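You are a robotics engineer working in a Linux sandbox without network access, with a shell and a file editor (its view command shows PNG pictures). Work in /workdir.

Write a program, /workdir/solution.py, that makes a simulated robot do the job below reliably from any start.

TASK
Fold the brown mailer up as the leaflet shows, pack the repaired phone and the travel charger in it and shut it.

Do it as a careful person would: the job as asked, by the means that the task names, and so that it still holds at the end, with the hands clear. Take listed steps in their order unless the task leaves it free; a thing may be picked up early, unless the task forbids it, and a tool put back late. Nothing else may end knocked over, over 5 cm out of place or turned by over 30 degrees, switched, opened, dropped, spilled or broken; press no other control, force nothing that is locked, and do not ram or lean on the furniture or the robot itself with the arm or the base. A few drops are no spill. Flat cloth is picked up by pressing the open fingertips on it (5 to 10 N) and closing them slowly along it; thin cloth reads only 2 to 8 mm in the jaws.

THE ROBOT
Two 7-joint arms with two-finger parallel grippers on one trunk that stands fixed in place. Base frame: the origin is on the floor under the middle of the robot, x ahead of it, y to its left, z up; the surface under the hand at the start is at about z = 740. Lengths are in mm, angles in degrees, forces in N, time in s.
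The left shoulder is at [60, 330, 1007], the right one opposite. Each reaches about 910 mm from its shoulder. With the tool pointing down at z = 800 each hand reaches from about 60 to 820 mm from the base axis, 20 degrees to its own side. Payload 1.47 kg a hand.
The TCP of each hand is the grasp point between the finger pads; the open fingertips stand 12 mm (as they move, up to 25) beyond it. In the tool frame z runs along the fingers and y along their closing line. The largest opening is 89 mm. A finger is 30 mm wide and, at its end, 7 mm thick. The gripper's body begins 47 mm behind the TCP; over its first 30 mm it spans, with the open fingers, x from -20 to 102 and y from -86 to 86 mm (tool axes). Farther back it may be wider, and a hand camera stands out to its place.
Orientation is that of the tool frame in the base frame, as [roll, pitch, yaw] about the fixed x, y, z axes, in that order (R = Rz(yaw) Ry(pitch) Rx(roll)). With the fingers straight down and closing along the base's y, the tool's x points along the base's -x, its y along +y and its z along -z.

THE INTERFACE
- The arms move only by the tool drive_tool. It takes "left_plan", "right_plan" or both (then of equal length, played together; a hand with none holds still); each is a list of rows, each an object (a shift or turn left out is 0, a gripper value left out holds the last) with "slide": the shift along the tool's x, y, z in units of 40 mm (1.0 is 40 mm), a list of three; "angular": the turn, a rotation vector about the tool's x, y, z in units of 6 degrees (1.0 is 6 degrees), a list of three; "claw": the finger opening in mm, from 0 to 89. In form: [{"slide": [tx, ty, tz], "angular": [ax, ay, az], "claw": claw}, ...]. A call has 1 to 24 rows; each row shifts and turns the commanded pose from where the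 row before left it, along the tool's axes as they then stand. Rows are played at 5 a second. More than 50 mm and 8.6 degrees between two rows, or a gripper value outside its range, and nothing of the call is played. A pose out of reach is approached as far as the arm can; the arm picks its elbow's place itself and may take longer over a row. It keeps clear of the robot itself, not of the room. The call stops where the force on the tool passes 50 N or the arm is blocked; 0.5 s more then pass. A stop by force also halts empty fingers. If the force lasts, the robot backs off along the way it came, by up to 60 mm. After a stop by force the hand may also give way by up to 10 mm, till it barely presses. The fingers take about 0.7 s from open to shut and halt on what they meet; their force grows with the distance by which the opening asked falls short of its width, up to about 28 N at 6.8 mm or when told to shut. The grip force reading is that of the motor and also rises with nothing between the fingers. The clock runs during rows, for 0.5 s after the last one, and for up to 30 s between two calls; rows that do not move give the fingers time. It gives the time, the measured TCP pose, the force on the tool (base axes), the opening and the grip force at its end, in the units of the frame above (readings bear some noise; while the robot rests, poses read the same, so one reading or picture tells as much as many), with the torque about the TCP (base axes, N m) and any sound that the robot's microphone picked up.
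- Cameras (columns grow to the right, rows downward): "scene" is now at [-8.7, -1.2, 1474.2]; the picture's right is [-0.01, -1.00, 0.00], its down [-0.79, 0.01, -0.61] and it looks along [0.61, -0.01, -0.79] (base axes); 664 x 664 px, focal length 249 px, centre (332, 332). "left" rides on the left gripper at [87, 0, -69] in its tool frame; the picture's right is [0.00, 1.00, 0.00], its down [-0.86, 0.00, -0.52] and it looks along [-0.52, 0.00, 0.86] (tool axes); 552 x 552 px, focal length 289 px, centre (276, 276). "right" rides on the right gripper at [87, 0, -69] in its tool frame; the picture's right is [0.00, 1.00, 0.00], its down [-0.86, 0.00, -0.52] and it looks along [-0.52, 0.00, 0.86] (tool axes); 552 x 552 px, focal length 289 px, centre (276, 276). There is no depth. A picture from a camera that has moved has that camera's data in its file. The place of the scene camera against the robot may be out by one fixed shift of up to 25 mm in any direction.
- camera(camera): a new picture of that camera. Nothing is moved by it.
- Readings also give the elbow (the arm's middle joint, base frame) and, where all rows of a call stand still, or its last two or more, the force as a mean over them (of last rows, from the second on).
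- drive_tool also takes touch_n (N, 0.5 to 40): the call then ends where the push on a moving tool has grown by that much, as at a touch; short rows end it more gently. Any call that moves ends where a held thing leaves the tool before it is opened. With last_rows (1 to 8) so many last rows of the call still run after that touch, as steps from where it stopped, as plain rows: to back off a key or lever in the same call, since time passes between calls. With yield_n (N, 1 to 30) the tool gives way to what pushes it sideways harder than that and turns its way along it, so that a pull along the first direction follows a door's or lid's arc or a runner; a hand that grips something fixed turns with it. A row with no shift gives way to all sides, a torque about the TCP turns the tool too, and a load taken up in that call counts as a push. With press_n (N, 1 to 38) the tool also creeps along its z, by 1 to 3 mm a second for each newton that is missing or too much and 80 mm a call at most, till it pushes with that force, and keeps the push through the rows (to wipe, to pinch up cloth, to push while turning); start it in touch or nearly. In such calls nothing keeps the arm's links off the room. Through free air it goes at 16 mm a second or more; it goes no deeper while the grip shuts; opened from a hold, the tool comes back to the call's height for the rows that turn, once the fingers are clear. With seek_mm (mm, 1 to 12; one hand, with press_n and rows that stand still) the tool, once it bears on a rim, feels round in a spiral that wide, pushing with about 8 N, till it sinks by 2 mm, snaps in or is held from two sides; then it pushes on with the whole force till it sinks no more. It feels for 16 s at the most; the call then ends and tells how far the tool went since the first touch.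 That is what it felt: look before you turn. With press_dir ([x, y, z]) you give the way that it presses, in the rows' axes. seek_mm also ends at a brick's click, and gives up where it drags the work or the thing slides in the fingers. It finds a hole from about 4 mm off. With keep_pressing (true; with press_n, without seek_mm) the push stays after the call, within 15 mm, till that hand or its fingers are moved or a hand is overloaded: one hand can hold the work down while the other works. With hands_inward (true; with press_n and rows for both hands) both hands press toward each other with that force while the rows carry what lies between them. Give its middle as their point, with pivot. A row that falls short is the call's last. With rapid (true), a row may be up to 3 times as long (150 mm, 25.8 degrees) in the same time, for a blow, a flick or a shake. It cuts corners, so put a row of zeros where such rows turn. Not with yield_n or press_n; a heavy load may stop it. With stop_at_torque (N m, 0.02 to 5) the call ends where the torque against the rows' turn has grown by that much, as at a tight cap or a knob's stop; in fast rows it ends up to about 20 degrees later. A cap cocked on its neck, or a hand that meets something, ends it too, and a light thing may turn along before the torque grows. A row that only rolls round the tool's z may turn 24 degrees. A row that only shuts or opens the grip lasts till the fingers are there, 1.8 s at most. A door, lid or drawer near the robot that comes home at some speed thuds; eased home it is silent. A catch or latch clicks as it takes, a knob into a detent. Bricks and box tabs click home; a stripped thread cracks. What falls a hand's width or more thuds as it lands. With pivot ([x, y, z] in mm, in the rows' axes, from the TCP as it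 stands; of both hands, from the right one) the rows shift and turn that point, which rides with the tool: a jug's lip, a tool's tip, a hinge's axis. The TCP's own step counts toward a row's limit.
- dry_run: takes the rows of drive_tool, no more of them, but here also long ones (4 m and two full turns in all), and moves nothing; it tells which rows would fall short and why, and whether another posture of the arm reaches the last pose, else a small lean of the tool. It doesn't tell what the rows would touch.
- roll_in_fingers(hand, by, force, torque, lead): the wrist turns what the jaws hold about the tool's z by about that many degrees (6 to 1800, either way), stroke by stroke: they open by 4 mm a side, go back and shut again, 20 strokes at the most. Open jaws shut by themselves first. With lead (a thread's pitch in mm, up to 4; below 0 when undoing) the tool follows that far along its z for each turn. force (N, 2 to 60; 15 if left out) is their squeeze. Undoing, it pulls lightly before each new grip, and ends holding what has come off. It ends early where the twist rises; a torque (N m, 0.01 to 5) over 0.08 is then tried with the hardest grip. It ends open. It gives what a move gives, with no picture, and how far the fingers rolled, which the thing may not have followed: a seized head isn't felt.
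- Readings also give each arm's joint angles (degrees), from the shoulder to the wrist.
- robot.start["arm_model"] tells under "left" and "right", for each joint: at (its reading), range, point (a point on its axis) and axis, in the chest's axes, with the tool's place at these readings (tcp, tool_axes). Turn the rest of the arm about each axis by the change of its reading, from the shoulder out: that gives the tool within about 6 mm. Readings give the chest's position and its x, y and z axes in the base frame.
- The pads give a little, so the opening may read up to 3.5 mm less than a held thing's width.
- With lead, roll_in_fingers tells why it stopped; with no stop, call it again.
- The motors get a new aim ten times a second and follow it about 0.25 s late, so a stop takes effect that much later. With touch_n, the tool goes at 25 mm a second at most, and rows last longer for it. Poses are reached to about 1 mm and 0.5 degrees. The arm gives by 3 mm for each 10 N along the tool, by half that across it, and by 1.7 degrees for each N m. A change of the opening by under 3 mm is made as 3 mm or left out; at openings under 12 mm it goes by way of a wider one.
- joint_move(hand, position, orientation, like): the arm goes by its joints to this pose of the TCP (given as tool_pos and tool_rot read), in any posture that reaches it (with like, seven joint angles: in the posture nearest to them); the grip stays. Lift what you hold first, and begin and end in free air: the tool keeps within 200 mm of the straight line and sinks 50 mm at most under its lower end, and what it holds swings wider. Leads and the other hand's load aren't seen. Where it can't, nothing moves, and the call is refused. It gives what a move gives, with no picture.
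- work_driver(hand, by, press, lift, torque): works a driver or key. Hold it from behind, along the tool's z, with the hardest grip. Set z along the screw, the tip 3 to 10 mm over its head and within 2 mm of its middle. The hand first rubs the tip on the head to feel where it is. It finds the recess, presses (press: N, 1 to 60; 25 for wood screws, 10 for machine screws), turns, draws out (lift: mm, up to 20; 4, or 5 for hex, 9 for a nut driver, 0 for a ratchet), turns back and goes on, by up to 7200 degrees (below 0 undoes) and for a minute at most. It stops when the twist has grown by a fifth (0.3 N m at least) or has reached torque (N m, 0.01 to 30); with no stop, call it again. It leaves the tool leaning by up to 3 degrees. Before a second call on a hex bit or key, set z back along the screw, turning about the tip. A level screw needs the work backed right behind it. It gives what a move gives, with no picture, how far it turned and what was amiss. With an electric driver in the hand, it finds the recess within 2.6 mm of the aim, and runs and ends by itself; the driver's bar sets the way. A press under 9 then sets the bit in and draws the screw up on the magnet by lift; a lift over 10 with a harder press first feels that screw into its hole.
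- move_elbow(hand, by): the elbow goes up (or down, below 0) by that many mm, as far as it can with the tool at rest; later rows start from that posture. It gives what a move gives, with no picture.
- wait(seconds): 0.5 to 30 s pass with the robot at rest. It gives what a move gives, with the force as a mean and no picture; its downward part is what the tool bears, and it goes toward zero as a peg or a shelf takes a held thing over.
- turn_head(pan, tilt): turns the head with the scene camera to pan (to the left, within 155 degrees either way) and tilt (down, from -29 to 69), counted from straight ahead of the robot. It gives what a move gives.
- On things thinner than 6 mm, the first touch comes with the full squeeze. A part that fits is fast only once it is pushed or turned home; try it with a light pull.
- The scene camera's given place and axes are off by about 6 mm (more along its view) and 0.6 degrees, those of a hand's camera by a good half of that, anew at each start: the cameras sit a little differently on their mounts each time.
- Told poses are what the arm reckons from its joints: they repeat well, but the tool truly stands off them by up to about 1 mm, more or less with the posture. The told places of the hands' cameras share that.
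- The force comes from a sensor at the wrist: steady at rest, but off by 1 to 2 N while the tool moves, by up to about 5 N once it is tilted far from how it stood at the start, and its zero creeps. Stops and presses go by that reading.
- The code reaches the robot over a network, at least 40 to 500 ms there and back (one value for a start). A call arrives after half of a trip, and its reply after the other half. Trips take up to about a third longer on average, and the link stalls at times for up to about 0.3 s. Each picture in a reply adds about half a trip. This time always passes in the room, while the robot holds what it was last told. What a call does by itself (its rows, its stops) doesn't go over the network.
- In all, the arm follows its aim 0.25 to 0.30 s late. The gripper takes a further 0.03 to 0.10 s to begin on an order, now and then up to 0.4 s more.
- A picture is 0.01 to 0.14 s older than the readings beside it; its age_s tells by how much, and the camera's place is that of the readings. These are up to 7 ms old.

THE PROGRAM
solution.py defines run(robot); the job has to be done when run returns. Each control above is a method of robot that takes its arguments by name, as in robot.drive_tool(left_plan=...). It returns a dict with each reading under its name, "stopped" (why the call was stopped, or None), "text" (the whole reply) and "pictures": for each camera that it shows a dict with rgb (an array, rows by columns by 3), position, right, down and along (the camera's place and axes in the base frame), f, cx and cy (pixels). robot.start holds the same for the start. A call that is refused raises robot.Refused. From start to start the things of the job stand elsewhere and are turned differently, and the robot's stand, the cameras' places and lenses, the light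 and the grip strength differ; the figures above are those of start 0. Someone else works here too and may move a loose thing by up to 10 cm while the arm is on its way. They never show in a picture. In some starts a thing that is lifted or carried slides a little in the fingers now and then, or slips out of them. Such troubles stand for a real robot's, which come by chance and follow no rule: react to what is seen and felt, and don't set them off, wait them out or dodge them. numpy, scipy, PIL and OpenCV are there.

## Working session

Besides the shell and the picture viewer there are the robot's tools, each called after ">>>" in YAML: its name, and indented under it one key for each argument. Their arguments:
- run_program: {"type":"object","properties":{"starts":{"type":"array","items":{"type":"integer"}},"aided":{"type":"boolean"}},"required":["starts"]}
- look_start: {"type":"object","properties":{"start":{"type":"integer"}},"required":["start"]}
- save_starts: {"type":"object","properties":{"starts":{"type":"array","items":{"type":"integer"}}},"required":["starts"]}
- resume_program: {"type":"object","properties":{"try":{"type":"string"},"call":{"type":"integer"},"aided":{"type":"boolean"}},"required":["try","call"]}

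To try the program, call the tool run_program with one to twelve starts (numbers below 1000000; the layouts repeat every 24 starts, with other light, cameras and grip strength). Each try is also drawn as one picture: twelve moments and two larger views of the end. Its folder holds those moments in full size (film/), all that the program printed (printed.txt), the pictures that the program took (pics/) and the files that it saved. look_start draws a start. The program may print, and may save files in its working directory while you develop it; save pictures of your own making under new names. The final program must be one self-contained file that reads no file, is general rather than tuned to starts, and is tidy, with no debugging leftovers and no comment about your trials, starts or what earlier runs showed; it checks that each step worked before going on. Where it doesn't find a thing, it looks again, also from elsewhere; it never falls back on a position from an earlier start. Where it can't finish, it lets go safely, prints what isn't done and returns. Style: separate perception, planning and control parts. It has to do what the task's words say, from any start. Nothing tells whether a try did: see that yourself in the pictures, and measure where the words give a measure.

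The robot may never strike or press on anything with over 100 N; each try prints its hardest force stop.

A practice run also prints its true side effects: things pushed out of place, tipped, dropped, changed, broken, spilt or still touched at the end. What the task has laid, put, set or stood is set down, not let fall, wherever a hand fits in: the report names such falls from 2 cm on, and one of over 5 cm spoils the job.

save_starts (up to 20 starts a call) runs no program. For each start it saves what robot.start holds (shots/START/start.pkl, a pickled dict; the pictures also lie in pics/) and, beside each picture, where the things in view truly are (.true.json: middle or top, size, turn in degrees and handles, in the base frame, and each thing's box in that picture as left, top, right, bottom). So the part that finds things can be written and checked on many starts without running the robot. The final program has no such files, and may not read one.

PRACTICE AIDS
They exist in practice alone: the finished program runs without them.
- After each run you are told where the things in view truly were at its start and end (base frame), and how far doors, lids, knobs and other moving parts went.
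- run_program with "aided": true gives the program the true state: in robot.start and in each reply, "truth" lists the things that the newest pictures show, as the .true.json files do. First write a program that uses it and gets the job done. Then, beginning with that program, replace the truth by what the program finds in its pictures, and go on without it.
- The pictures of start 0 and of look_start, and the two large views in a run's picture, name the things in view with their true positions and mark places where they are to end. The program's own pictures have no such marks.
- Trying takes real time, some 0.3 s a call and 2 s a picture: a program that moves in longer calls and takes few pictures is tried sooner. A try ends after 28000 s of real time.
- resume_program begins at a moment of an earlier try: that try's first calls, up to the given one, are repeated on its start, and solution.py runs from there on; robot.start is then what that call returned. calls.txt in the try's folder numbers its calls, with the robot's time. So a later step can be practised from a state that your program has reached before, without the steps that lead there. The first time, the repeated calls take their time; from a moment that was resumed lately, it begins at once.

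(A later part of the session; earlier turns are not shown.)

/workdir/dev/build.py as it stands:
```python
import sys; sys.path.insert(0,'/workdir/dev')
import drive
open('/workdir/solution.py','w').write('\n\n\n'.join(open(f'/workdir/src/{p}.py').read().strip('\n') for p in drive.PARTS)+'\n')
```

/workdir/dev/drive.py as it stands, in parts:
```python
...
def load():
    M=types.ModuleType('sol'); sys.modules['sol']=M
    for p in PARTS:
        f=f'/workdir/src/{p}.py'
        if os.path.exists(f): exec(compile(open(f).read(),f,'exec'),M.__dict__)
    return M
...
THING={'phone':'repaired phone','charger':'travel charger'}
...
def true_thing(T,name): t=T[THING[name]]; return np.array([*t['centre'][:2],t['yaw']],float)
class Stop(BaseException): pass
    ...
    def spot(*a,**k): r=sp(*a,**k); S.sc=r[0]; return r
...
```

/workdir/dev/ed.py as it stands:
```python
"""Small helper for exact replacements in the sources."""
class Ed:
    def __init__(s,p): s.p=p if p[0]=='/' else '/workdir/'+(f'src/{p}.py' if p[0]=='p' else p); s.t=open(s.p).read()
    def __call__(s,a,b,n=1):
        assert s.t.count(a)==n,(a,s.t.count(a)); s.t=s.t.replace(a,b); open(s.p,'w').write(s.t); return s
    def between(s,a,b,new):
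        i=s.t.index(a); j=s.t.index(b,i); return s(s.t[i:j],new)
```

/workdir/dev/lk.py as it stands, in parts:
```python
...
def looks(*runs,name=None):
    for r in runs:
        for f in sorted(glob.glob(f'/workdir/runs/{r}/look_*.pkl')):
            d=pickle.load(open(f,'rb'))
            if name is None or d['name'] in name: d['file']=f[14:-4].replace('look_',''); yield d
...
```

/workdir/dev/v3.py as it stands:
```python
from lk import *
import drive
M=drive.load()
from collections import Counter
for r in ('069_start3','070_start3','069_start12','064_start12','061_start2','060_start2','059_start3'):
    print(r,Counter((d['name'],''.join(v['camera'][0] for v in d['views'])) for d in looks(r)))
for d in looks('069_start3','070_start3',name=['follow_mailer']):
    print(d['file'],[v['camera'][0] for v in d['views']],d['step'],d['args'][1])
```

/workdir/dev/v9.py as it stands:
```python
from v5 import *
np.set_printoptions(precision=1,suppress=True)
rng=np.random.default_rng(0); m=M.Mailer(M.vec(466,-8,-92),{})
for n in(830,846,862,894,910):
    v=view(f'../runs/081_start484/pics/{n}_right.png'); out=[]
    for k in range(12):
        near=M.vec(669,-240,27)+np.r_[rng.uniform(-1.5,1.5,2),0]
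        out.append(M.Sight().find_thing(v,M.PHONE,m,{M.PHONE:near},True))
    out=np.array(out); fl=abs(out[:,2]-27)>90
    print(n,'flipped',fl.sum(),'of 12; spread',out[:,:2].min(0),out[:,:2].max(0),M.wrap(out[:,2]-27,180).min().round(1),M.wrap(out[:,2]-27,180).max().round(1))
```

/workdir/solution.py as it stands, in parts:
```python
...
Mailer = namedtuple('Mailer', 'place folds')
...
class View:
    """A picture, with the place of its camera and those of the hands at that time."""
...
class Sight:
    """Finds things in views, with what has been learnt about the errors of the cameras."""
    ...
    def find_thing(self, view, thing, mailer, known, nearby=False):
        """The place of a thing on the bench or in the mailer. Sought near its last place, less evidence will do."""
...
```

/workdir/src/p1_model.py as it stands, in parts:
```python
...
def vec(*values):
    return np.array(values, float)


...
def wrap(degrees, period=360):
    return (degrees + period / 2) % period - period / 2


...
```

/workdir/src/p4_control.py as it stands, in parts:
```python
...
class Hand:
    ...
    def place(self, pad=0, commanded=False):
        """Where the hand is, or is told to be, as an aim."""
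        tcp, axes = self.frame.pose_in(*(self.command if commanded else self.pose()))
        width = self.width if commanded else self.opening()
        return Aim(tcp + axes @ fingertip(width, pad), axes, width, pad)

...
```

```bash
cd /workdir; sed -n 1,330p src/p5_job.py
```

```text
# ======================================================================== the job

def search(find, views):
    """Looks for something in one view after another."""
    for view in views:
        try:
            return find(view)
        except Trouble as trouble:
            reason = trouble
    raise reason


class Workplace:
    """The hands and the eyes, and what is known of the things on the bench."""

    def __init__(self, robot):
        self.link, self.sight = Link(robot), Sight()
        self.hands = {name: Hand(self.link, name) for name in SIDES}
        for hand, partner in permutations(self.hands.values()):
            hand.partner = partner
        self.mailer = self.station = self.overview = self.close_view = None
        self.things, self.boxed, self.charger_side = {}, set(), 1
        self.raised, self.latched = set(), set()

    def know(self, mailer):
        self.mailer = mailer
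        for hand in self.hands.values():
            hand.frame = Frame(mailer.place, flipped=hand.name == 'left')

    def assume(self, folds):
        self.know(self.mailer._replace(folds={**self.mailer.folds, **folds}))

    def fold(self, name):
        return self.mailer.folds.get(name, 0)

    def pair(self, side):
        """The hand that works on this side, and the one that holds the mailer meanwhile."""
        return self.hands[side], self.hands[side].partner

    def view(self, camera):
        picture = self.link.picture(camera)
        return View(camera, picture, {name: (*hand.pose(), hand.opening()) for name, hand in self.hands.items()})

    def view_from(self, hand, aim):
        hand.enter([aim.aside(), aim])
        hand.go([aim])
        self.close_view = self.view(hand.name)
        hand.go([aim.aside(z=aim.point[2])])
        return self.close_view

    def take_overview(self):
        for hand in self.hands.values():
            hand.rest()
        self.overview = self.view('scene')

    def look(self, hand, expected=(), aim=LOOK_LOW):
        """Finds the mailer anew, and the folds that are expected at new angles. A surprise takes a second view."""
        hand.withdraw()
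        views, expected = [self.view_from(hand, aim)], dict(expected)
        with suppress(Trouble):
            mailer = self.sight.follow_mailer(views, self.mailer, expected)
            if all(abs(mailer.folds[name] - angle) < 7 for name, angle in expected.items()):
                return self.know(mailer)
        self.know(self.sight.follow_mailer(views + [self.view_from(hand, LOOK_WIDE)], self.mailer, expected))

    def find(self, thing, view, nearby=False):
        self.things[thing] = self.sight.find_thing(view, thing, self.mailer, self.things, nearby)

    def hold_down(self, hand, aim, force, by=()):
        if hand.hold is not aim:
            hand.withdraw()
            hand.press(aim, force, by)

    def hold_wall(self, hand, aim):
        if hand.hold is not aim:
            hand.withdraw()
            hand.pinch(aim, 44)
            hand.push((0, 0, -12))

    def holder_last(self):
        return sorted(self.hands.values(), key=lambda hand: hand.hold is not None)

    def free_hands(self):
        for hand in self.holder_last():
            hand.withdraw()


# ------------------------------------------------------------------------ finding things

def find_blank(work, pans):
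    work.link.call('turn_head', pan=next(pans), tilt=55)
    work.take_overview()
    work.know(work.sight.find_blank(work.overview))


def calibrate(work):
    """Views of the flat blank from several sides tell how the cameras really sit."""
    views = []
    for hand in work.hands.values():
        with hand.working_in(Frame(calibration_place(work.mailer.place), flipped=hand.name == 'left')):
            for aim in CALIBRATION:
                hand.enter([aim])
                views.append(work.view(hand.name))
        hand.rest()
    work.know(work.sight.calibrate(work.overview, views, work.mailer))
    work.station = station_behind(work.sight.bench_edge(work.overview))
    for hand in work.hands.values():
        hand.home = Frame(work.station, flipped=hand.name == 'left')


def bench_views(work):
    """The overview, and then a view from each hand over its half of the bench."""
    yield work.overview
    for hand in work.hands.values():
        with hand.working_in(hand.home):
            view = work.view_from(hand, LOOK_WIDE)
        yield view


def find_things(work):
    """Finds the things that are not in the mailer."""
    for thing in (PHONE, CHARGER):
        if thing not in work.boxed:
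            search(partial(work.find, thing), bench_views(work))


def survey(work):
    work.take_overview()
    work.know(search(work.sight.find_blank, bench_views(work)))
    find_things(work)


# ------------------------------------------------------------------------ carrying

Carry = namedtuple('Carry', 'cost hand grasp goal aims')


def carries(work, thing, goals, lean, packing):
    """The ways to take a thing with that lean of the hand and to bring it to a goal, with their costs."""
    place, edges = work.things[thing], mailer_edges(state_of(work.mailer)).points
    obstacles = np.vstack([edges[edges[:, 2] > BENCH + 10]] + [
        np.insert(outline_of(other, at), 2, BENCH + 12, 1) for other, at in work.things.items() if other != thing])
    for grasp in grasps(thing, place, lean, packing):
        room, ahead = room_for(grasp.opened(grasp.width + 16), obstacles)
        room = min(room, room_for(grasp.moved(z=LOW), obstacles)[0])
        risk = 8 * max(0, 6 - room) + max(0, ahead - max(740, place[0] + 50))
        for (hand, goal), turn in product(goals, (0, 180, -180)):
            goal = vec(*goal[:2], place[2] + wrap(goal[2] - place[2], 180) + turn)
            way = [carried(grasp, place, stop).moved(z=height) for stop, height in carry_way(place, goal, work.mailer)]
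            if packing and way[-1].axes[1, 0] * (goal[1] - work.mailer.place[1]) > 0:
                continue
            aims = [grasp.drawn_back(130), grasp, *way, carried(grasp, place, goal)]
            with hand.working_in(WORLD):
                postures = hand.arm.postures([hand.target(aim) for aim in aims], CARRY_SWINGS)
            if postures:
                yield Carry(postures[0][0] + risk + 0.1 * np.linalg.norm(goal - place), hand, grasp, goal, aims)


def plan_carry(work, thing, choices, packing):
    """The best way to a goal (hand, place) of the first choice that has one; the hand leans only if it has to."""
    for goals, leans in product(choices, ((0,), (18, -18), (32, -32))[:1 if packing else 3]):
        options = [option for lean in leans for option in carries(work, thing, goals, lean, packing)]
        if options:
            return min(options, key=lambda option: option.cost)
    raise Trouble(f'no hand gets the {thing.name} to its place')


def close_in(work, thing, hand, grasp):
    """Brings the fingers down around a thing, aiming anew on the way, and gives the last aim."""
    boxed = in_tray(work.mailer, work.things[thing])
    for distance in (70 if boxed else 45, 0):
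        believed = work.things[thing]
        with suppress(Trouble):  # it may not show in the hand's own shadow, and then the fingers will tell
            work.find(thing, work.view(hand.name), nearby=True)
        place = work.things[thing]
        if np.linalg.norm(place - believed) > 25:
            raise Trouble(f'the {thing.name} has been moved')
        grasp = carried(grasp, believed, place)
        hand.settle()
        around = grasp.opened(grasp.width + (8 if boxed else 20))
        if hand.go([around.drawn_back(distance)], touch=not distance and 4):
            raise Trouble(f'the fingers came down on the {thing.name}')
    return grasp


def take(work, thing, plan):
    """Grips a thing as planned, and gives the aim at which the hand holds it."""
    hand = plan.hand
    hand.enter([aim.opened(WIDE) for aim in plan.aims], CARRY_SWINGS)
    grasp = close_in(work, thing, hand, plan.grasp)
    hand.hold, hand.pinching = grasp, True
    if abs(hand.grip(0) - grasp.width + 1) > 4:
        raise Trouble(f'the fingers missed the {thing.name}')
    return grasp.opened(0)


def lower_into_mailer(work, thing, hand, aim, goal):
    """Lowers a thing between the walls, allowing for how it has slid in the fingers. True if it reached the floor."""
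    for trust in (1, 1, 0):
        seen = work.sight.held_thing(work.view(hand.name), thing, work.mailer, goal, OVER_THE_RIM)
        over_seat = aim.moved(*(goal[:2] - seen[:2]) * trust, CARD)
        height = hand.touch_down(over_seat, above=OVER_THE_RIM - CARD) - over_seat.point[2]
        if height < 27:
            if height > 10:  # it stands on the edge of the other thing
                hand.touch_down(over_seat.moved(*3 * unit(goal[:2] - work.mailer.place[:2])), above=height + 3)
            return True
        hand.go([aim.moved(z=OVER_THE_RIM)], step=25, carrying=True)
    return False


def carry(work, thing, choices, packing=False):
    """Takes a thing from where it lies and sets it down at a goal, on the bench or in the mailer."""
    plan = plan_carry(work, thing, choices, packing)
    hand, goal = plan.hand, plan.goal
    with hand.working_in(WORLD):
        grasp = take(work, thing, plan)
        place, width = work.things[thing], round(hand.opening())
        way = [carried(grasp, place, stop).moved(z=height) for stop, height in carry_way(place, goal, work.mailer)]
        try:
            hand.go(way, step=25, carrying=True)
            if not packing:
                hand.touch_down(carried(grasp, place, goal), above=24, below=8)
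                work.things[thing] = goal
            elif lower_into_mailer(work, thing, hand, carried(grasp, place, goal), goal):
                work.things[thing] = goal
            else:
                hand.touch_down(grasp, by=way[::-1], above=LOW)
        finally:
            hand.grip(width + (7 if packing else 16))
            hand.hold, hand.pinching = None, False
            hand.go([hand.place(commanded=True).drawn_back(150)])


def hands_for(work, place):
    """The hands that may take a thing from a place; none reaches across the standing mailer."""
    if not work.mailer.folds or in_tray(work.mailer, place):
        return list(work.hands.values())
    return [work.hands['left' if place[1] > work.mailer.place[1] else 'right']]


def park(work, thing):
    """Lays a thing aside where the bench is bare, in easy reach if there is room."""
    place, clutter = work.things[thing], work.sight.clutter(work.overview)
    taken = np.vstack([room_taken(work.mailer, work.station), clutter[distances_to(thing, place, clutter) > 28]]
                      + [outline_of(other, at) for other, at in work.things.items() if other != thing])
    carry(work, thing, [[(hand, spot) for hand in hands_for(work, place)
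                         for spot in islice(parking_spots(thing, place, taken, hand.arm, reach), 2)]
                        for reach in (620, 780)])


# ------------------------------------------------------------------------ getting ready

def at_station(work):
    offset = work.mailer.place - work.station
    return abs(offset[0]) < 7 and abs(offset[1]) < 12 and abs(wrap(offset[2])) < 3.5


def in_the_way(work):
    """The things that lie on the blank's route."""
    cover = route_cover(work.mailer.place, work.station)
    return [thing for thing, place in work.things.items() if distances_to(thing, place, cover).min() < 22]


def bring_to_station(work):
    """Clears the blank's route, or else slides it a stretch of its way."""
    for thing in in_the_way(work):
        return park(work, thing)
    ways = drag_ways(work.mailer.place, work.station)
    drag_along(work.link, {work.hands[name]: aims for name, aims in ways.items()}, 14)


# ------------------------------------------------------------------------ folding

def lift_front_edge(hand, x, radius, angle, preload):
    """A finger pad presses on the cut edge and lifts it by friction, about a crease at that radius."""
    edge = front_edge(x)
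    hand.enter([edge.aside(), edge, edge.moved(y=radius / 2, z=radius)])
    hand.touch_down(edge.moved(y=-7), by=[edge.moved(y=-8, z=110)], below=6)
    hand.shift((0, 9, -0.5), step=3)
    hand.push((0, preload, -3), rounds=5, tolerance=1.5)
    if abs(hand.place(edge.pad).point[1] - edge.point[1]) > 5:
        raise Trouble('the finger did not find the edge of the card')
    start = hand.place(edge.pad, commanded=True)
    radius -= GIVE * preload
    crease = start.point + vec(0, radius, 0)
    hand.go([start._replace(point=arc(crease, radius, a, FORWARD)) for a in span(0, angle, np.degrees(7 / radius))])
    hand.link.wait(1)
    off = start._replace(point=arc(crease, radius + 22, angle, FORWARD))
    hand.go([off, off.moved(y=-40), off.moved(y=-40, z=max(0, 130 - off.point[2]))])


def loosen_back(work, preloads):
    """Raises the base against the held back wall, which leaves their crease a little bent."""
    worker, holder = work.pair('right')
    work.hold_down(holder, HOLD_BACK, (0, -7, -34))
    work.look(worker)
    lift_front_edge(worker, 30, 173.5, 56, next(preloads))


def level_base(work):
    """Presses the base flat, so that the loosened back wall shows how far it stands off the bench."""
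    worker, holder = work.pair('right')
    worker.withdraw()
    work.hold_down(holder, HOLD_FRONT_OF_BASE, (0, 0, -20))
    work.look(worker, {'back': 18})


def raise_back(work):
    worker, holder = work.pair('right')
    if work.fold('back') < 45:
        if holder.hold is not HOLD_FRONT_OF_BASE:
            level_base(work)
        aims = [under_lid(angle) for angle in span(max(5, work.fold('back') - 11), 105, 5)]
        worker.enter([aims[0].aside()] + aims[::5])
        worker.go([aims[0].moved(190, -100, 110), aims[0].moved(60, 5, 60), aims[0].moved(45, 5, 15), aims[0]])
        worker.go(aims, step=18)
        work.link.wait(3)
        worker.go([under_lid(angle) for angle in span(100, 40, 10)])
        worker.withdraw()
    work.hold_down(holder, HOLD_FLAP, (0, 0, -25))
    work.look(worker, {'back': 51}, LOOK_HIGH)
    aims = [under_lid(angle) for angle in span(work.fold('back') - 16, 143, 5)]
    worker.enter([aims[0].aside()] + aims[::5])
    worker.go([aims[0].moved(190, -60, 30), aims[0].moved(60, 5, 0), aims[0]])
    worker.go(aims, step=18)
    work.link.wait(12)
    worker.go([under_lid(angle) for angle in span(135, 62, 10)])
    worker.shift((130, 0, 0))
```

```bash
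cd /workdir; sed -n 331,648p src/p5_job.py
```

```text
def loosen_front(work, preloads):
    worker, holder = work.pair('right')
    work.hold_down(holder, HOLD_BACK_OF_BASE, (0, -7, -34))
    work.look(worker)
    lift_front_edge(worker, 45, 60.5, 88, next(preloads))


def push_front(worker, first, last, dwell):
    aims = [on_front(angle) for angle in span(first, last, 5)]
    worker.enter([aims[0].aside()] + aims[::6])
    worker.go([aims[0].moved(0, -25, 90), aims[0].moved(0, -18, 0), aims[0]])
    worker.go(aims, step=10)
    worker.link.wait(dwell)
    clear = on_front(100).moved(y=-35, z=12)
    worker.go([on_front(angle) for angle in span(last, 100, 5)] + [clear], step=10)
    worker.shift((0, 0, 60))


def raise_front(work):
    worker, holder = work.pair('right')
    if holder.hold is not HOLD_BACK_OF_BASE:
        work.hold_down(holder, HOLD_BACK_OF_BASE, (0, -7, -34))
        work.look(worker)
    push_front(worker, max(39, work.fold('front') - 10), 145, 12)


def fold_ears(work, side):
    worker, holder = work.pair(side)
    worker.withdraw()
    work.hold_down(holder, HOLD_BASE, (0, 0, -25))
    work.look(worker)
    walls = [wall for wall in ('back', 'front') if work.fold(f'{side} {wall} ear') <= 80]
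    worker.enter([on_ear(walls[0], 0).aside()] + [on_ear(wall, angle) for wall in walls for angle in (0, 70, 150)])
    for wall in walls:
        start, end = on_ear(wall, 0, gap=10), on_ear(wall, 70)
        worker.go([start.moved(70, 0, 80), start.moved(35, 0, 10), start])
        worker.go([on_ear(wall, angle) for angle in span(0, 152, 8)], step=10)
        work.link.wait(12)
        worker.go([on_ear(wall, angle) for angle in span(142, 70, 10)] + [end.moved(40, 0, 15), end.moved(70, 0, 70)],
                  step=20)


def straighten_front(work):
    worker, holder = work.pair('left')
    worker.withdraw()
    work.hold_down(holder, HOLD_BASE, (0, 0, -25))
    push_front(worker, work.fold('front') - 12, 97, 3)


def hold_for_rolling(work, holder):
    """Takes hold of the mailer so that its back wall stands upright, and gives the line that it tilts about."""
    if holder.name in work.latched:
        work.hold_wall(holder, PINCH_SIDE)
        return vec(98, 0, 0)
    if not holder.pinching:
        holder.withdraw()
        upright = on_lid_corner(88, work.fold('lid'))
        holder.pinch(on_lid_corner(work.fold('back'), work.fold('lid')), 56, [upright], aside=(20, 160))
        holder.go([upright], step=6, turn=4)
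        holder.push((0, 0, -10))
    return vec(226, 0, 0)


def swing_back_wall(work, holder, angle):
    """Sets the back wall to an angle, as long as no rolled wall holds it yet."""
    if not work.latched:
        holder.go([holder.place(commanded=True).turned(rot('x', angle - work.fold('back')), BACK_CREASE)], step=3)
        work.assume({'back': angle})


def press_tabs_home(work, worker):
    """Pushes the rolled wall down, and again with a firm grip if need be. True once both of its tabs have clicked."""
    due = 2 * len(work.latched) + 2
    for firm in (False, True):
        if firm:
            worker.ease()
            worker.grip(18)
            worker.shift((0, 0, 24 - worker.place().point[2]), step=6)
            worker.grip(0)
            swing_back_wall(work, worker.partner, 93)
        for _ in range(6):
            if work.link.clicks < due and worker.force()[2] < 30:
                worker.shift((0, 0, -4), step=2)
        if work.link.clicks >= due:
            return True
    return False


def raise_flap(worker, holder, pivot):
    """Tilts the mailer to get a finger under the flat side flap, and raises that."""
    aims = [under_flap(angle) for angle in span(21, 90, 5)]
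    worker.enter([aims[0].aside()] + aims[::4] + rolling()[::2] + squeezing()[-1:], ROLL_SWINGS)
    worker.go([aims[0].moved(60, 0, 90), aims[0].moved(50, 0, 10)])
    holder.ease()
    level = holder.place(commanded=True)
    holder.go([level.turned(rot('y', np.degrees(66 / (226 + pivot[0]))), pivot)], step=12, turn=3)
    worker.go(aims[:1])
    holder.go([level], step=10, turn=3)
    holder.push((0, 0, -12))
    worker.go(aims, step=12)


def roll_side(work, side):
    """Rolls a side flap up, over the ears and down inside, till its tabs click into the base."""
    worker, holder = work.pair(side)
    worker.withdraw()
    pivot = hold_for_rolling(work, holder)
    work.look(worker, {'back': 87})
    swing_back_wall(work, holder, 85)  # keeps the lid's wing behind the rising flap
    if side in work.raised:
        aims = rolling_again()
        worker.enter([aims[0].aside()] + aims[::2] + squeezing()[-1:], ROLL_SWINGS)
        worker.go(aims[:1])
    else:
        aims = rolling()
        raise_flap(worker, holder, pivot)
        work.raised.add(side)
    work.assume(sprung(side))
    worker.go(aims, step=6)
    swing_back_wall(work, holder, 90)  # lowers the back ear under the rolled wall
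    worker.hold, worker.pinching = PINCH_SIDE.moved(), True
    worker.go(squeezing(), step=3)
    for lean in (4, 8, 0, -5, 6, 0):
        if worker.opening() > 11 or lean == 0:
            worker.go([worker.place(commanded=True)._replace(axes=tool(0, lean, FORWARD))], turn=2)
    if press_tabs_home(work, worker):
        work.latched.add(side)
        work.assume({**TRAY, **rolled(side)})


def look_at_side(work, side):
    loose = ['back'] * (not work.latched) + list(sprung(side)) * (side in work.raised - work.latched)
    work.look(work.hands[side], {name: work.fold(name) for name in loose})


def fold_wing(work, side):
    """Leaves a wing a little short of square, so that it will spring against the side wall and hold the lid."""
    worker, holder = work.pair(side)
    worker.withdraw()
    work.hold_wall(holder, PINCH_FRONT)
    work.look(worker, aim=LOOK_HIGH)
    start, end = on_wing(0, gap=14), on_wing(70)
    worker.enter([start.aside(20), start, on_wing(80), on_wing(155)], swings=(0, 20, 40))
    worker.go([start.moved(70, 12, 0), start])
    worker.go([on_wing(angle) for angle in span(0, 155, 8)], step=10)
    work.link.wait(12)
    worker.go([on_wing(angle) for angle in span(146, 70, 10)] + [end.moved(80, 0, 10)], step=15)


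def lid_angle(work):
    """How far the lid leans from upright toward the front."""
    return work.fold('back') + work.fold('lid') - 90


def fold_tuck(work):
    """Bends the tuck flap forward while the lid swings back, which leaves the tray open."""
    worker, holder = work.pair('right')
    worker.withdraw()
    work.hold_wall(holder, PINCH_FRONT)
    work.look(worker, {'lid': work.fold('lid'), 'tuck': work.fold('tuck')}, LOOK_HIGH)
    first, last = vec(lid_angle(work), lid_angle(work) + work.fold('tuck')), vec(-75, 68)
    aims = [on_tuck(*(first + (last - first) * part)) for part in np.linspace(0, 1, 17)]
    worker.pinch(aims[0], 44, aims[4::4], swings=(40, 55, 70), aside=(0, 280))
    worker.go(aims, step=10, turn=5)
    work.link.wait(12)
    worker.go([on_tuck(*(last * part)) for part in np.linspace(1, 0.6, 6)], step=10, turn=5)
    worker.grip(30)
    worker.hold, worker.pinching = None, False
    clear = worker.place(commanded=True).drawn_back(70)
    worker.go([clear, clear._replace(point=vec(*clear.point[:2], max(clear.point[2], 240)))])


# ------------------------------------------------------------------------ packing and shutting

def is_packed(work, thing):
    if thing not in work.boxed:
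        return False
    offset = (work.things[thing] - seat_in(work.mailer, thing, work.charger_side)) @ Frame(work.mailer.place).axes
    return abs(offset[0]) < 6.5 and abs(offset[1]) < 20 and abs(wrap(offset[2], 180)) < 12


def is_awkward(work, thing):
    """Whether a thing on the bench is too far off to be taken upright, or the charger has no room for the fingers."""
    place = work.things[thing]
    others = np.vstack([mailer_edges(state_of(work.mailer)).points[:, :2], outline_of(PHONE, work.things[PHONE])])
    crowded = thing is CHARGER and distances_to(thing, place, others).min() < 20
    far = min(np.linalg.norm(place[:2] - hand.arm.shoulder[:2]) for hand in work.hands.values()) > 640
    return (crowded or far) and not in_tray(work.mailer, place)


def pack(work):
    """Sets the next thing into its seat, once none lies awkwardly."""
    work.free_hands()
    work.take_overview()
    find_things(work)
    for thing in (CHARGER, PHONE):
        if is_awkward(work, thing):
            return park(work, thing)
    if not work.boxed:
        work.charger_side = 1 if work.things[CHARGER][1] < work.mailer.place[1] else -1
    thing = CHARGER if is_packed(work, PHONE) else PHONE
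    seat = seat_in(work.mailer, thing, work.charger_side)
    carry(work, thing, [[(hand, seat) for hand in hands_for(work, work.things[thing])]], packing=True)


def look_inside(work):
    """Looks for the things that should be in the mailer, from both sides if one of them does not show."""
    due, work.boxed = {thing for thing, place in work.things.items() if in_tray(work.mailer, place)}, set()
    work.free_hands()
    for hand in work.hands.values():
        work.look(hand, {'lid': work.fold('lid')}, LOOK_HIGH)
        for thing in due - work.boxed:
            with suppress(Trouble):
                work.find(thing, work.close_view, nearby=True)
                work.boxed.add(thing)
        if work.boxed == due:
            return


def is_shut(work):
    return lid_angle(work) > 82


def shut(work):
    worker, holder = work.pair('left')
    worker.withdraw()
    work.hold_down(holder, HOLD_RIM, (0, 0, -12), nudging())
    work.look(worker, {'lid': work.fold('lid')}, LOOK_HIGH)
    aims = [shutting(angle) for angle in span(lid_angle(work) - 5, 96, 3)]
    worker.enter([aims[0].aside(aims[0].point[1], aims[0].point[2] + 40)] + aims[::8], swings=(20, 40, 55))
    worker.go([aims[0].moved(z=32), aims[0]])
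    try:
        worker.go(aims, step=10, rows=8)
        work.link.wait(15)
    finally:
        worker.shift((0, 0, 60), step=8)
    work.free_hands()


# ------------------------------------------------------------------------ the sequence

Step = namedtuple('Step', 'words do check done tries', defaults=(3,))


def steps(work):
    def looking(side, expected=(), aim=LOOK_LOW):
        return partial(work.look, work.hands[side], expected, aim)

    def folded(angle, *panels):
        return lambda: all(work.fold(panel) > angle for panel in panels)

    yield Step('find the mailer', partial(find_blank, work, cycle((0, 15, -15))), None, lambda: work.mailer)
    yield Step('measure the mailer', partial(calibrate, work), None, lambda: work.station is not None)
    yield Step('find the phone and the charger', partial(survey, work), None, lambda: len(work.things) == 2)
    yield Step('bring the mailer to the hands', partial(bring_to_station, work), partial(survey, work),
               lambda: at_station(work) and not in_the_way(work), 24)
    yield Step('loosen the back wall', partial(loosen_back, work, cycle((10, 12, 14))), partial(level_base, work),
               folded(10, 'back'), 8)
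    yield Step('raise the back wall', partial(raise_back, work), looking('right', {'back': 80}, LOOK_HIGH),
               folded(73, 'back'))
    yield Step('loosen the front wall', partial(loosen_front, work, cycle((12, 14, 16))),
               looking('right', {'front': 46}), folded(36, 'front'), 8)
    yield Step('raise the front wall', partial(raise_front, work), looking('right', {'front': 84}), folded(75, 'front'))
    for side in SIDES:
        ears = {f'{side} back ear': 85, f'{side} front ear': 85}
        yield Step(f'fold the {side} ears in', partial(fold_ears, work, side),
                   looking(side, {**ears, 'front': 77, 'back': 76}), folded(77, *ears))
    yield Step('set the front wall upright', partial(straighten_front, work), looking('left', {'front': 85}),
               folded(81, 'front'))
    for side in SIDES:
        yield Step(f'roll the {side} wall in', partial(roll_side, work, side), partial(look_at_side, work, side),
                   lambda side=side: side in work.latched)
    for side in reversed(SIDES):
        yield Step(f'fold the {side} wing in', partial(fold_wing, work, side),
                   looking(side, {f'{side} wing': 87}, LOOK_HIGH), folded(79, f'{side} wing'))
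    yield Step('fold the tuck flap', partial(fold_tuck, work), looking('right', {'lid': -43, 'tuck': 86}, LOOK_HIGH),
               folded(75, 'tuck'))
    yield Step('pack the phone and the charger', partial(pack, work), partial(look_inside, work),
               lambda: is_packed(work, PHONE) and is_packed(work, CHARGER), 20)
    yield Step('shut the lid', partial(shut, work), looking('left', {'lid': 91, 'tuck': 90}, LOOK_SIDE),
               partial(is_shut, work), 4)


def attempt(action, words):
    try:
        action()
        return True
    except (Trouble, ValueError) as trouble:
        print(f'Trouble while trying to {words}: {trouble}.')
        return False


def let_go(work):
    for hand in work.holder_last():
        attempt(hand.withdraw, 'let go')


def carry_out(work, step):
    """Does a step, and does it again while a look at the result shows that it is not done."""
    for _ in range(step.tries):
        if step.done():
            return True
        if not attempt(step.do, step.words):
            let_go(work)
        if step.check:
            attempt(step.check, 'look')
    return step.done()


def run(robot):
    work = Workplace(robot)
    todo = list(steps(work))
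    while todo and carry_out(work, todo[0]):
        todo.pop(0)
    let_go(work)
    print('Not done: ' + '; '.join(step.words for step in todo) + '.' if todo else 'The mailer is packed and shut.')
```

```bash
cd /workdir/dev; cp ../src/p2_sight.py ../keep/p2_sight_v3.py; python - <<'E'
from ed import Ed
e=Ed('p2_sight')
e("""        if nearby:
            in_shadow""","""        if nearby:
            place[2] = near[2] + wrap(place[2] - near[2], 180)  # glare can make the two ends look alike
            in_shadow""")
e("""                yaw = near[2] + wrap(state[2] - near[2], 360 if shape.dark else 180) if nearby else state[2]
                return vec(*state[:2], yaw)
""","""                return state[:3]
""")
E
sed -n 407,426p ../src/p2_sight.py; python build.py; python v9.py; cat v5.py
```

```text
    def find_thing(self, view, thing, mailer, known, nearby=False):
        """The place of a thing on the bench or in the mailer. Sought near its last place, less evidence will do."""
        views, shape, template = [self.corrected(view)], BlockShape(thing, mailer), block_template(thing)
        near, height = known.get(thing), thing.size[2] * (0.5 if shape.dark else 1)
        region = near[:2, None] + (-130, 130) if nearby else WORK_AREA
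        score, place = spot(views[0], template, height, region, 3, np.arange(0, 360, 7.5),
                            partial(doubt_at, thing, known))
        guesses = [(place, 0.45)] * (score > (0.68 if shape.dark else 0.8))
        if nearby:
            place[2] = near[2] + wrap(place[2] - near[2], 180)  # glare can make the two ends look alike
            in_shadow = template._replace(steps=[{WARMTH: -0.1}])
            tint, _ = spot(views[0], in_shadow, height, near[:2, None] + (-6, 6), 3, near[2:])
            guesses.append((near, 0.55 if shape.dark or tint > 0.88 else 0.71))
        for guess, needed in guesses:
            state = slide(views, shape, np.r_[guess, CARD * in_tray(mailer, guess)], 8, 9)
            state = fit(views, shape, state, vec(5, 5, 5, 0.01))
            if clarity(views, shape, state) > needed:
                return state[:3]
        raise Trouble(f'the {thing.name} is not to be seen')

830 flipped 0 of 12; spread [ 668.6 -240.1] [ 668.7 -239.9] -0.1 -0.1
846 flipped 0 of 12; spread [ 668.6 -240.7] [ 668.6 -240.6] -0.1 -0.0
862 flipped 0 of 12; spread [ 668.5 -240.2] [ 668.6 -240.2] -0.1 -0.1
894 flipped 0 of 12; spread [ 668.5 -240.8] [ 668.5 -240.7] -0.1 -0.1
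910 flipped 0 of 12; spread [ 668.5 -240.3] [ 668.5 -240.3] 0.0 0.1
"""find_thing on the plain pictures of an unaided run."""
import drive,json,cv2,sys,glob,numpy as np
M=drive.load()
def view(f):
    d=json.load(open(f[:-4]+'.json')); d['rgb']=cv2.imread(f)[...,::-1]
    return M.View(f[:-4].split('_')[-1],d,{'x':(np.array([-999,0,0.]),np.eye(3),0)})
if __name__=='__main__':
    sp=M.spot
    def spot(*a): r=sp(*a); print('  score %.2f'%r[0],r[1],end=' '); return r
    M.spot=spot
    for f in sys.argv[1:]:
        print(f[-14:],end='')
        try: print(M.Sight().find_thing(view(f),M.PHONE,M.Mailer(M.vec(466,-8,-92),{}),{}))
        except M.Trouble as e: print(e)
```

```bash
cd /workdir/dev; python - <<'E'
from ed import Ed
e=Ed('p2_sight')
e("""            place[2] = near[2] + wrap(place[2] - near[2], 180)  # glare can make the two ends look alike
""","")
e("""        score, place = spot(views[0], template, height, region, 3, np.arange(0, 360, 7.5),
                            partial(doubt_at, thing, known))
""","""        yaws = np.arange(-90, 90, 7.5) + near[2] if nearby else np.arange(0, 360, 7.5)  # glare can mimic the sticker
        score, place = spot(views[0], template, height, region, 3, yaws, partial(doubt_at, thing, known))
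""")
E
python build.py; python v9.py; cat v8.py; echo ----; cat v4.py; echo ---; cat lk.py; echo ---; cat drive.py; nproc
```

```text
830 flipped 0 of 12; spread [ 668.6 -240.1] [ 668.7 -240. ] -0.1 -0.1
846 flipped 0 of 12; spread [ 668.6 -240.7] [ 668.6 -240.6] -0.1 -0.0
862 flipped 0 of 12; spread [ 668.5 -240.2] [ 668.6 -240.2] -0.1 -0.1
894 flipped 0 of 12; spread [ 668.5 -240.8] [ 668.5 -240.7] -0.1 -0.1
910 flipped 0 of 12; spread [ 668.5 -240.3] [ 668.5 -240.3] 0.0 0.1
from v4 import *
ims=[]
for f in sys.argv[1:]:
    d=pickle.load(open('/workdir/runs/'+f+'.pkl','rb')); S=M.Sight(); S.errors=d['errors']; v=S.corrected(view(d['views'][0])); m=M.Mailer(*d['args'][1][1:]); t={'phone':M.PHONE,'charger':M.CHARGER}[d['args'][0][1]]
    tr=drive.true_thing(d['views'][0]['truth'],t.name)
    im=draw(v,d['views'][0]['picture']['rgb'],M.BlockShape(t,m),np.r_[tr,0]); c=(v.project(np.r_[tr[:2],760])*2).astype(int)
    im=cv2.copyMakeBorder(im,300,300,300,300,0); ims.append(im[c[1]+60:c[1]+540,c[0]+60:c[0]+540])
    T=M.block_template(t); P=lambda p:M.Frame(tr).point_out(p+M.UP*t.size[2])
    print((v.colours(P(T.points-5*T.normals)[None])-v.colours(P(T.points+5*T.normals)[None]))[0].T.round(2).tolist().__repr__().replace('0000000','')[:0])
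    np.set_printoptions(precision=2); print((v.colours(P(T.points-5*T.normals)[None])-v.colours(P(T.points+5*T.normals)[None]))[0].T, v.shows(P(T.points)).astype(int))
sheet(ims,len(ims),'a.png')
----
from lk import *
import drive,time,sys
M=drive.load()
def view(d): return M.View(d['camera'],d['picture'],d['hands'])
def truth(d): return M.Mailer(*drive.true_mailer(d['truth']))
def err(m,t):
    e=np.r_[M.Frame(t.place).point_in(np.r_[m.place[:2],740])[:2],M.wrap(m.place[2]-t.place[2])]
    return f'{e} '+' '.join(f'{drive.AB(k)}{m.folds.get(k,0)-v:+.0f}' for k,v in t.folds.items() if abs(m.folds.get(k,0)-v)>3)
def draw(v,rgb,shape,state,col=(0,255,0)):
    im=np.ascontiguousarray(rgb).copy(); _,e=M.seen_edges(v,shape,state)
    im=cv2.resize(im,None,fx=2,fy=2,interpolation=cv2.INTER_CUBIC)
    for p in v.project(e.points): cv2.circle(im,tuple(np.round((p*2+.5)*4).astype(int)),3,col,-1,cv2.LINE_AA,2)
    return im
def calibrated(run):
    L=list(looks(run)); c=[i for i,d in enumerate(L) if d['name']=='calibrate'][0]
    sc=[d for d in L[:c] if d['name']=='find_mailer'][-1]['views'][0]
    S=M.Sight(); t=time.time(); b=S.find_blank(view(sc)); tr=truth(L[c]['views'][0]); print('blank',err(b,tr))
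    vs=[view(v) for v in L[c]['views']]+[view(sc)]
    m=S.calibrate(vs[-1],vs[:-1],b); print('calibrated',err(m,tr),f'{time.time()-t:.1f}s',{k:v.round(2) for k,v in S.errors.items()})
    print('clarity',[round(M.clarity([S.corrected(v)],M.MailerShape(),M.state_of(m)),2) for v in vs])
    return S,m,L[c]['views']+[sc]
if __name__=='__main__':
    for run in('069_start3','069_start12','064_start12'):
        S,m,D=calibrated(run)
    sheet([cv2.resize(draw(S.corrected(view(d)),d['picture']['rgb'],M.MailerShape(),M.state_of(m)),(660,660),interpolation=cv2.INTER_AREA) for d in D[:6]],3,'a.png')
---
import pickle,glob,cv2,numpy as np
def looks(*runs,name=None):
    for r in runs:
        for f in sorted(glob.glob(f'/workdir/runs/{r}/look_*.pkl')):
            d=pickle.load(open(f,'rb'))
            if name is None or d['name'] in name: d['file']=f[14:-4].replace('look_',''); yield d
def sheet(ims,cols,path,size=None):
    if size: ims=[cv2.resize(i,(size,size),interpolation=cv2.INTER_AREA) for i in ims]
    ims=ims+[ims[0]*0]*(-len(ims)%cols)
    cv2.imwrite(path,np.vstack([np.hstack(ims[i:i+cols]) for i in range(0,len(ims),cols)])[...,::-1])
def label(im,t): im=np.ascontiguousarray(im).copy(); cv2.putText(im,t,(4,18),0,.55,(0,255,255),1,cv2.LINE_AA); return im
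---
"""Development driver: runs the parts in src with logging, optional truth instead of vision, and resumable states."""
import os,sys,pickle,time,types,traceback,numpy as np
np.set_printoptions(precision=1,suppress=True,linewidth=220)
PARTS=['p1_model','p2_sight','p3_plan','p4_control','p5_job']
def source(): return ''.join(open(f'/workdir/src/{p}.py').read() for p in PARTS if os.path.exists(f'/workdir/src/{p}.py'))
def load():
    M=types.ModuleType('sol'); sys.modules['sol']=M
    for p in PARTS:
        f=f'/workdir/src/{p}.py'
        if os.path.exists(f): exec(compile(open(f).read(),f,'exec'),M.__dict__)
    return M
NAMES={'front':'front wall','back':'back wall','lid':'lid','tuck':'tuck flap'}
for s in('left','right'):
    NAMES.update({f'{s} {k}':f'{s} {v}' for k,v in {'front ear':'front ear','back ear':'back ear','outer':'outer wall','top':'wall top','inner':'inner wall','wing':'lid wing'}.items()})
THING={'phone':'repaired phone','charger':'travel charger'}
AB=lambda n:''.join(w[0] for w in n.split()).upper()
def true_mailer(T): m=T['brown mailer']; return np.array([*m['centre'][:2],m['yaw']],float),{k:T[v]['now'] for k,v in NAMES.items() if v in T}
def true_thing(T,name): t=T[THING[name]]; return np.array([*t['centre'][:2],t['yaw']],float)
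class Stop(BaseException): pass
def run(robot,resume=None,until=None,patch=None,skip=(),record=True,strict=False):
    M=load(); T={}; log=open('log.txt','w',buffering=1); t0=time.time(); S=types.SimpleNamespace(n=0,shown={},work=None,rec=0,step='')
    def upd(r):
        for t in r.get('truth') or []: T[t['name'].replace('brown mailer ','')]=t
    upd(robot.start)
    def changes():
        if 'brown mailer' not in T or S.work is None or S.work.mailer is None: return ''
        p,f=true_mailer(T); q=S.work.mailer.place; d=M.Frame(q).point_in(np.r_[p[:2],740])[:2]; dy=M.wrap(p[2]-q[2])
        now={AB(k):round(v) for k,v in f.items()}; now['box']=f'({d[0]:.0f},{d[1]:.0f},{dy:.0f})'; now['tilt']=T['brown mailer']['tilt']
        for n in THING:
            if THING[n] in T: t=T[THING[n]]; now[n]=f"({t['centre'][0]:.0f},{t['centre'][1]:.0f},{t['centre'][2]-740:.0f},{t['yaw']:.0f},t{t['tilt']})"
        out=' '.join(f'{k}={v}' for k,v in now.items() if S.shown.get(k,0)!=v); S.shown=now; return out
    call=M.Link.call
    def logged(self,name,**k):
        try: r=call(self,name,**k)
        except M.Trouble as e: log.write(f'   {e}\n'[:300]); raise
        S.n+=1; upd(r); hs=[h for h in('left','right') if h+'_plan' in k or k.get('hand')==h]; where=''
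        fr=[f for f in traceback.extract_stack() if f.filename.endswith('p5_job.py')]
        if S.work:
            for h in hs:
                H=S.work.hands[h]; where+=f' {h[0]}{H.place().point} w{H.opening():.0f} F{H.force()}'
                if name=='joint_move': where+=f' q{H.reading("joint angles").round().astype(int)}'
            for h,H in S.work.hands.items():
                if h not in hs and H.hold: where+=f' [{h[0]}F{H.force().round().astype(int)}]'
        extra=[l[:160] for l in r['text'].split('\n') if 'heard' in l or 'out of reach' in l]+(['touch' if 'as was asked' in r['stopped'] else r['stopped'][:130]] if r.get('stopped') else [])
        log.write(f"{S.n} t{self.readings['time_s']:.0f} {fr[-1].name if fr else ''}:{fr[-1].lineno if fr else ''} {name[:5]}{where} {changes()} {' | '.join(extra)}\n")
        return r
    M.Link.call=logged
    if not hasattr(M,'View'): M.View=lambda camera,picture,hands,*a: (camera,picture,hands)
    view=M.Workplace.view
    def viewed(self,camera):
        v=view(self,camera); S.last=S.__dict__.get('last',[])[-11:]+[(v,dict(camera=camera,picture=S.pic,hands={n:(*h.pose(),h.opening()) for n,h in self.hands.items()},
            joints={n:h.reading('joint angles') for n,h in self.hands.items()},truth=dict(T),call=S.n))]
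        return v
    M.Workplace.view=viewed
    pic=M.Link.picture
    def pictured(self,c): S.pic=pic(self,c); return S.pic
    M.Link.picture=pictured
    def plain(a):
        if isinstance(a,M.Mailer): return ('Mailer',a.place,dict(a.folds))
        if isinstance(a,M.Thing): return ('Thing',a.name)
        if isinstance(a,dict): return {plain(k):plain(v) for k,v in a.items()}
        return a
    def wrapped(name,f):
        def g(self,view,*a,**k):
            views=view if isinstance(view,list) else [view]+(a[0] if name=='calibrate' else []); args=a[1:] if name=='calibrate' else a
            data=[d for v in views for w,d in S.last if w is v]; t=time.time(); res=None; S.cl=S.sc=np.nan
            try: res=f(self,view,*a,**k); return res
            finally:
                if record and data:
                    S.rec+=1; pickle.dump(dict(name=name,views=data,args=[plain(x) for x in args],kw=plain(k),step=S.step,result=plain(res),errors=self.errors),open(f'look_{S.rec:03d}.pkl','wb'))
                msg=''; TT=data[-1]['truth'] if data else T
                if isinstance(res,M.Mailer):
                    msg=f'{res.place} '+' '.join(f'{AB(k)}={res.folds[k]:.0f}' for k in (a[1] if name=='follow_mailer' else ()))
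                    if 'brown mailer' in TT:
                        p,fo=true_mailer(TT); e=np.r_[M.Frame(p).point_in(np.r_[res.place[:2],740])[:2],M.wrap(res.place[2]-p[2])]
                        msg+=f' ERR {e} '+' '.join(f'{AB(k)}{res.folds.get(k,0)-v:+.0f}' for k,v in fo.items() if abs(res.folds.get(k,0)-v)>4)
                elif isinstance(res,np.ndarray) and a and isinstance(a[0],M.Thing):
                    msg=f'{a[0].name} {res}'
                    if THING[a[0].name] in TT: e=res[:3]-true_thing(TT,a[0].name); e[2]=M.wrap(e[2],180); msg+=f' ERR {e}'
                else: msg=(a[0].name+' ' if a and isinstance(a[0],M.Thing) else '')+str(res)
                log.write(f'   SEEN {S.rec} {name} {str().join(v.camera[0] for v in views)} {msg} sc{S.sc:.2f} cl{S.cl:.2f} ({time.time()-t:.1f}s)\n')
        return g
    cl,sp=M.clarity,M.spot
    def clarity(*a,**k): S.cl=cl(*a,**k); return S.cl
    def spot(*a,**k): r=sp(*a,**k); S.sc=r[0]; return r
    M.clarity,M.spot=clarity,spot
    for name in('follow_mailer','find_blank','calibrate','find_thing','held_thing','bench_edge'):
        setattr(M.Sight,name,wrapped(name,getattr(M.Sight,name)))
    init=M.Workplace.__init__
    def inited(self,robot): init(self,robot); S.work=self
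    M.Workplace.__init__=inited
    def save(work,tag):
        holds={id(v):k for k,v in M.__dict__.items() if isinstance(v,M.Aim)}
        st=dict(T=T,n=S.n,step=S.step,model={k:S.model[k] for k in('arm_model','chest position')},
                work={k:v for k,v in work.__dict__.items() if k not in('link','hands','sight','overview','close_view')},sight=work.sight.__dict__,overview=work.overview,
                hands={n:dict(home=h.home,width=h.width,zero=h.zero,command=h.command,pinching=h.pinching,hold=holds.get(id(h.hold),h.hold)) for n,h in work.hands.items()})
        pickle.dump(st,open(f'state_{S.n}.pkl','wb'))
    carry_out=M.carry_out
    def carried_out(work,step):
        if step.words==until: raise Stop
        if step.words in skip or (S.skipping and step.words!=S.skipping): return True
        S.skipping=None; S.step=step.words
        def do():
            save(work,step.words); log.write(f'=== {step.words} (resume at {S.n})\n'); n=S.start=S.n
            if strict and S.prev==step.words and 'bring' not in step.words and 'pack' not in step.words: print('RETRY needed:',step.words); raise Stop
            S.prev=step.words
            try: step.do()
            except M.Trouble as e:
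                log.write(f'   TROUBLE {e}\n')
                if strict and not('phone' in str(e) or 'charger' in str(e) or 'slipped' in str(e)): print(n,'TROUBLE',e); raise Stop
                raise
        def check():
            try: step.check and step.check()
            finally:
                if work.mailer and 'bring' not in step.words and 'pack' not in step.words and not step.done(): print(f'{S.start} {step.words}:',' '.join(f'{AB(k)}={v:.0f}' for k,v in work.mailer.folds.items() if abs(v-S.folds.get(k,0))>3)); S.folds=dict(work.mailer.folds)
        return carry_out(work,step._replace(do=do,check=check))
    M.carry_out=carried_out; S.skipping=S.prev=None; S.folds={}; S.model=robot.start
    if resume:
        st=pickle.load(open('/workdir/runs/'+resume,'rb')); T.update(st['T']); S.n=st['n']; S.skipping=st['step']; S.model=st['model']
        if 'left_tool_pos' not in robot.start: robot.start.update(robot.wait(seconds=.5)); S.n+=1
        robot.start.update(st['model'])
        def restore(work,robot):
            inited(work,robot)
            work.__dict__.update(st['work']); work.sight.__dict__.update(st['sight']); work.overview=st['overview']; work.know(work.mailer); S.folds=dict(work.mailer.folds)
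            for n,d in st['hands'].items():
                work.hands[n].__dict__.update(d)
                if isinstance(d['hold'],str): work.hands[n].hold=getattr(M,d['hold'])
        M.Workplace.__init__=restore
    S.T=T; S.log=log
    if patch: patch(M,S)
    try: M.run(robot)
    except Stop: pass
    print(f'{S.n} calls, {time.time()-t0:.0f} s')
2
```

```bash
cd /workdir/dev; cat > v10.py <<'E'
"""Old and new find_thing on the logged close looks."""
import types,sys,pickle,glob,numpy as np,drive
np.set_printoptions(precision=1,suppress=True)
def mod(f):
    m=types.ModuleType('m'); exec(compile(open(f).read(),f,'exec'),m.__dict__); return m
A,B=mod('/workdir/keep/v3.py'),mod('/workdir/solution.py')
files=[f for f in sorted(glob.glob('/workdir/runs/0[7-9]*/look_*.pkl'))]
part=int(sys.argv[1]); n=0; st={'A':[0,0,0,0],'B':[0,0,0,0]}
for f in files[part::2]:
    d=pickle.load(open(f,'rb'))
    if d['name']!='find_thing' or len(d['args'])<4 or not d['args'][3] or not isinstance(d['args'][2],dict): continue
    v=d['views'][0]; name=d['args'][0][1]
    if drive.THING[name] not in v['truth']: continue
    tr=drive.true_thing(v['truth'],name); out={}
    for k,M in(('A',A),('B',B)):
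        T={'phone':M.PHONE,'charger':M.CHARGER}; S=M.Sight(); S.errors=d['errors']
        known={T[a[1]]:b for a,b in d['args'][2].items()}
        try:
            r=S.find_thing(M.View(v['camera'],v['picture'],v['hands']),T[name],M.Mailer(*d['args'][1][1:]),known,True)
            e=r-tr; fl=abs(M.wrap(r[2]-known[T[name]][2]))>90; e[2]=M.wrap(e[2],180)
            out[k]=e; st[k][0]+=1; st[k][1]+=bool(np.abs(e).max()>3); st[k][3]+=bool(fl)
        except M.Trouble: out[k]=None; st[k][2]+=1
    a,b=out['A'],out['B']
    if (a is None)!=(b is None) or (a is not None and np.abs(a-b).max()>1.5): print(f[14:],name,a,b,flush=True)
print('found, off by >3, unseen, flipped:',st)
E
export OMP_NUM_THREADS=1; (timeout 560 python v10.py 0 > a0.txt 2>&1 &) ; timeout 560 python v10.py 1 > a1.txt 2>&1; sleep 15; cat a0.txt a1.txt
```

```text
found, off by >3, unseen, flipped: {'A': [52, 0, 7, 0], 'B': [52, 0, 7, 0]}
found, off by >3, unseen, flipped: {'A': [49, 2, 7, 0], 'B': [49, 2, 7, 0]}
```

```bash
cd /workdir/dev; timeout 550 python smoke.py 2>&1 | tail -8; python build.py; cd ..; awk 'length>120' solution.py | wc -l; diff keep/v3.py solution.py; cp solution.py keep/v4.py; python -m pyflakes solution.py 2>&1 | head
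```

```text
undefined: []
12 35 0 12   trouble in loosen the back wall : the finger did not find the edge of the card
53 54   trouble in loosen the front wall : the finger did not find the edge of the card
42 19 43 38 17 71 61 38 43 35 34 40 = 647
0
687,688c687,688
<         score, place = spot(views[0], template, height, region, 3, np.arange(0, 360, 7.5),
<                             partial(doubt_at, thing, known))
---
>         yaws = np.arange(-90, 90, 7.5) + near[2] if nearby else np.arange(0, 360, 7.5)  # glare can mimic the sticker
>         score, place = spot(views[0], template, height, region, 3, yaws, partial(doubt_at, thing, known))
698,699c698
<                 yaw = near[2] + wrap(state[2] - near[2], 360 if shape.dark else 180) if nearby else state[2]
<                 return vec(*state[:2], yaw)
---
>                 return state[:3]
python3.13: No module named pyflakes
```

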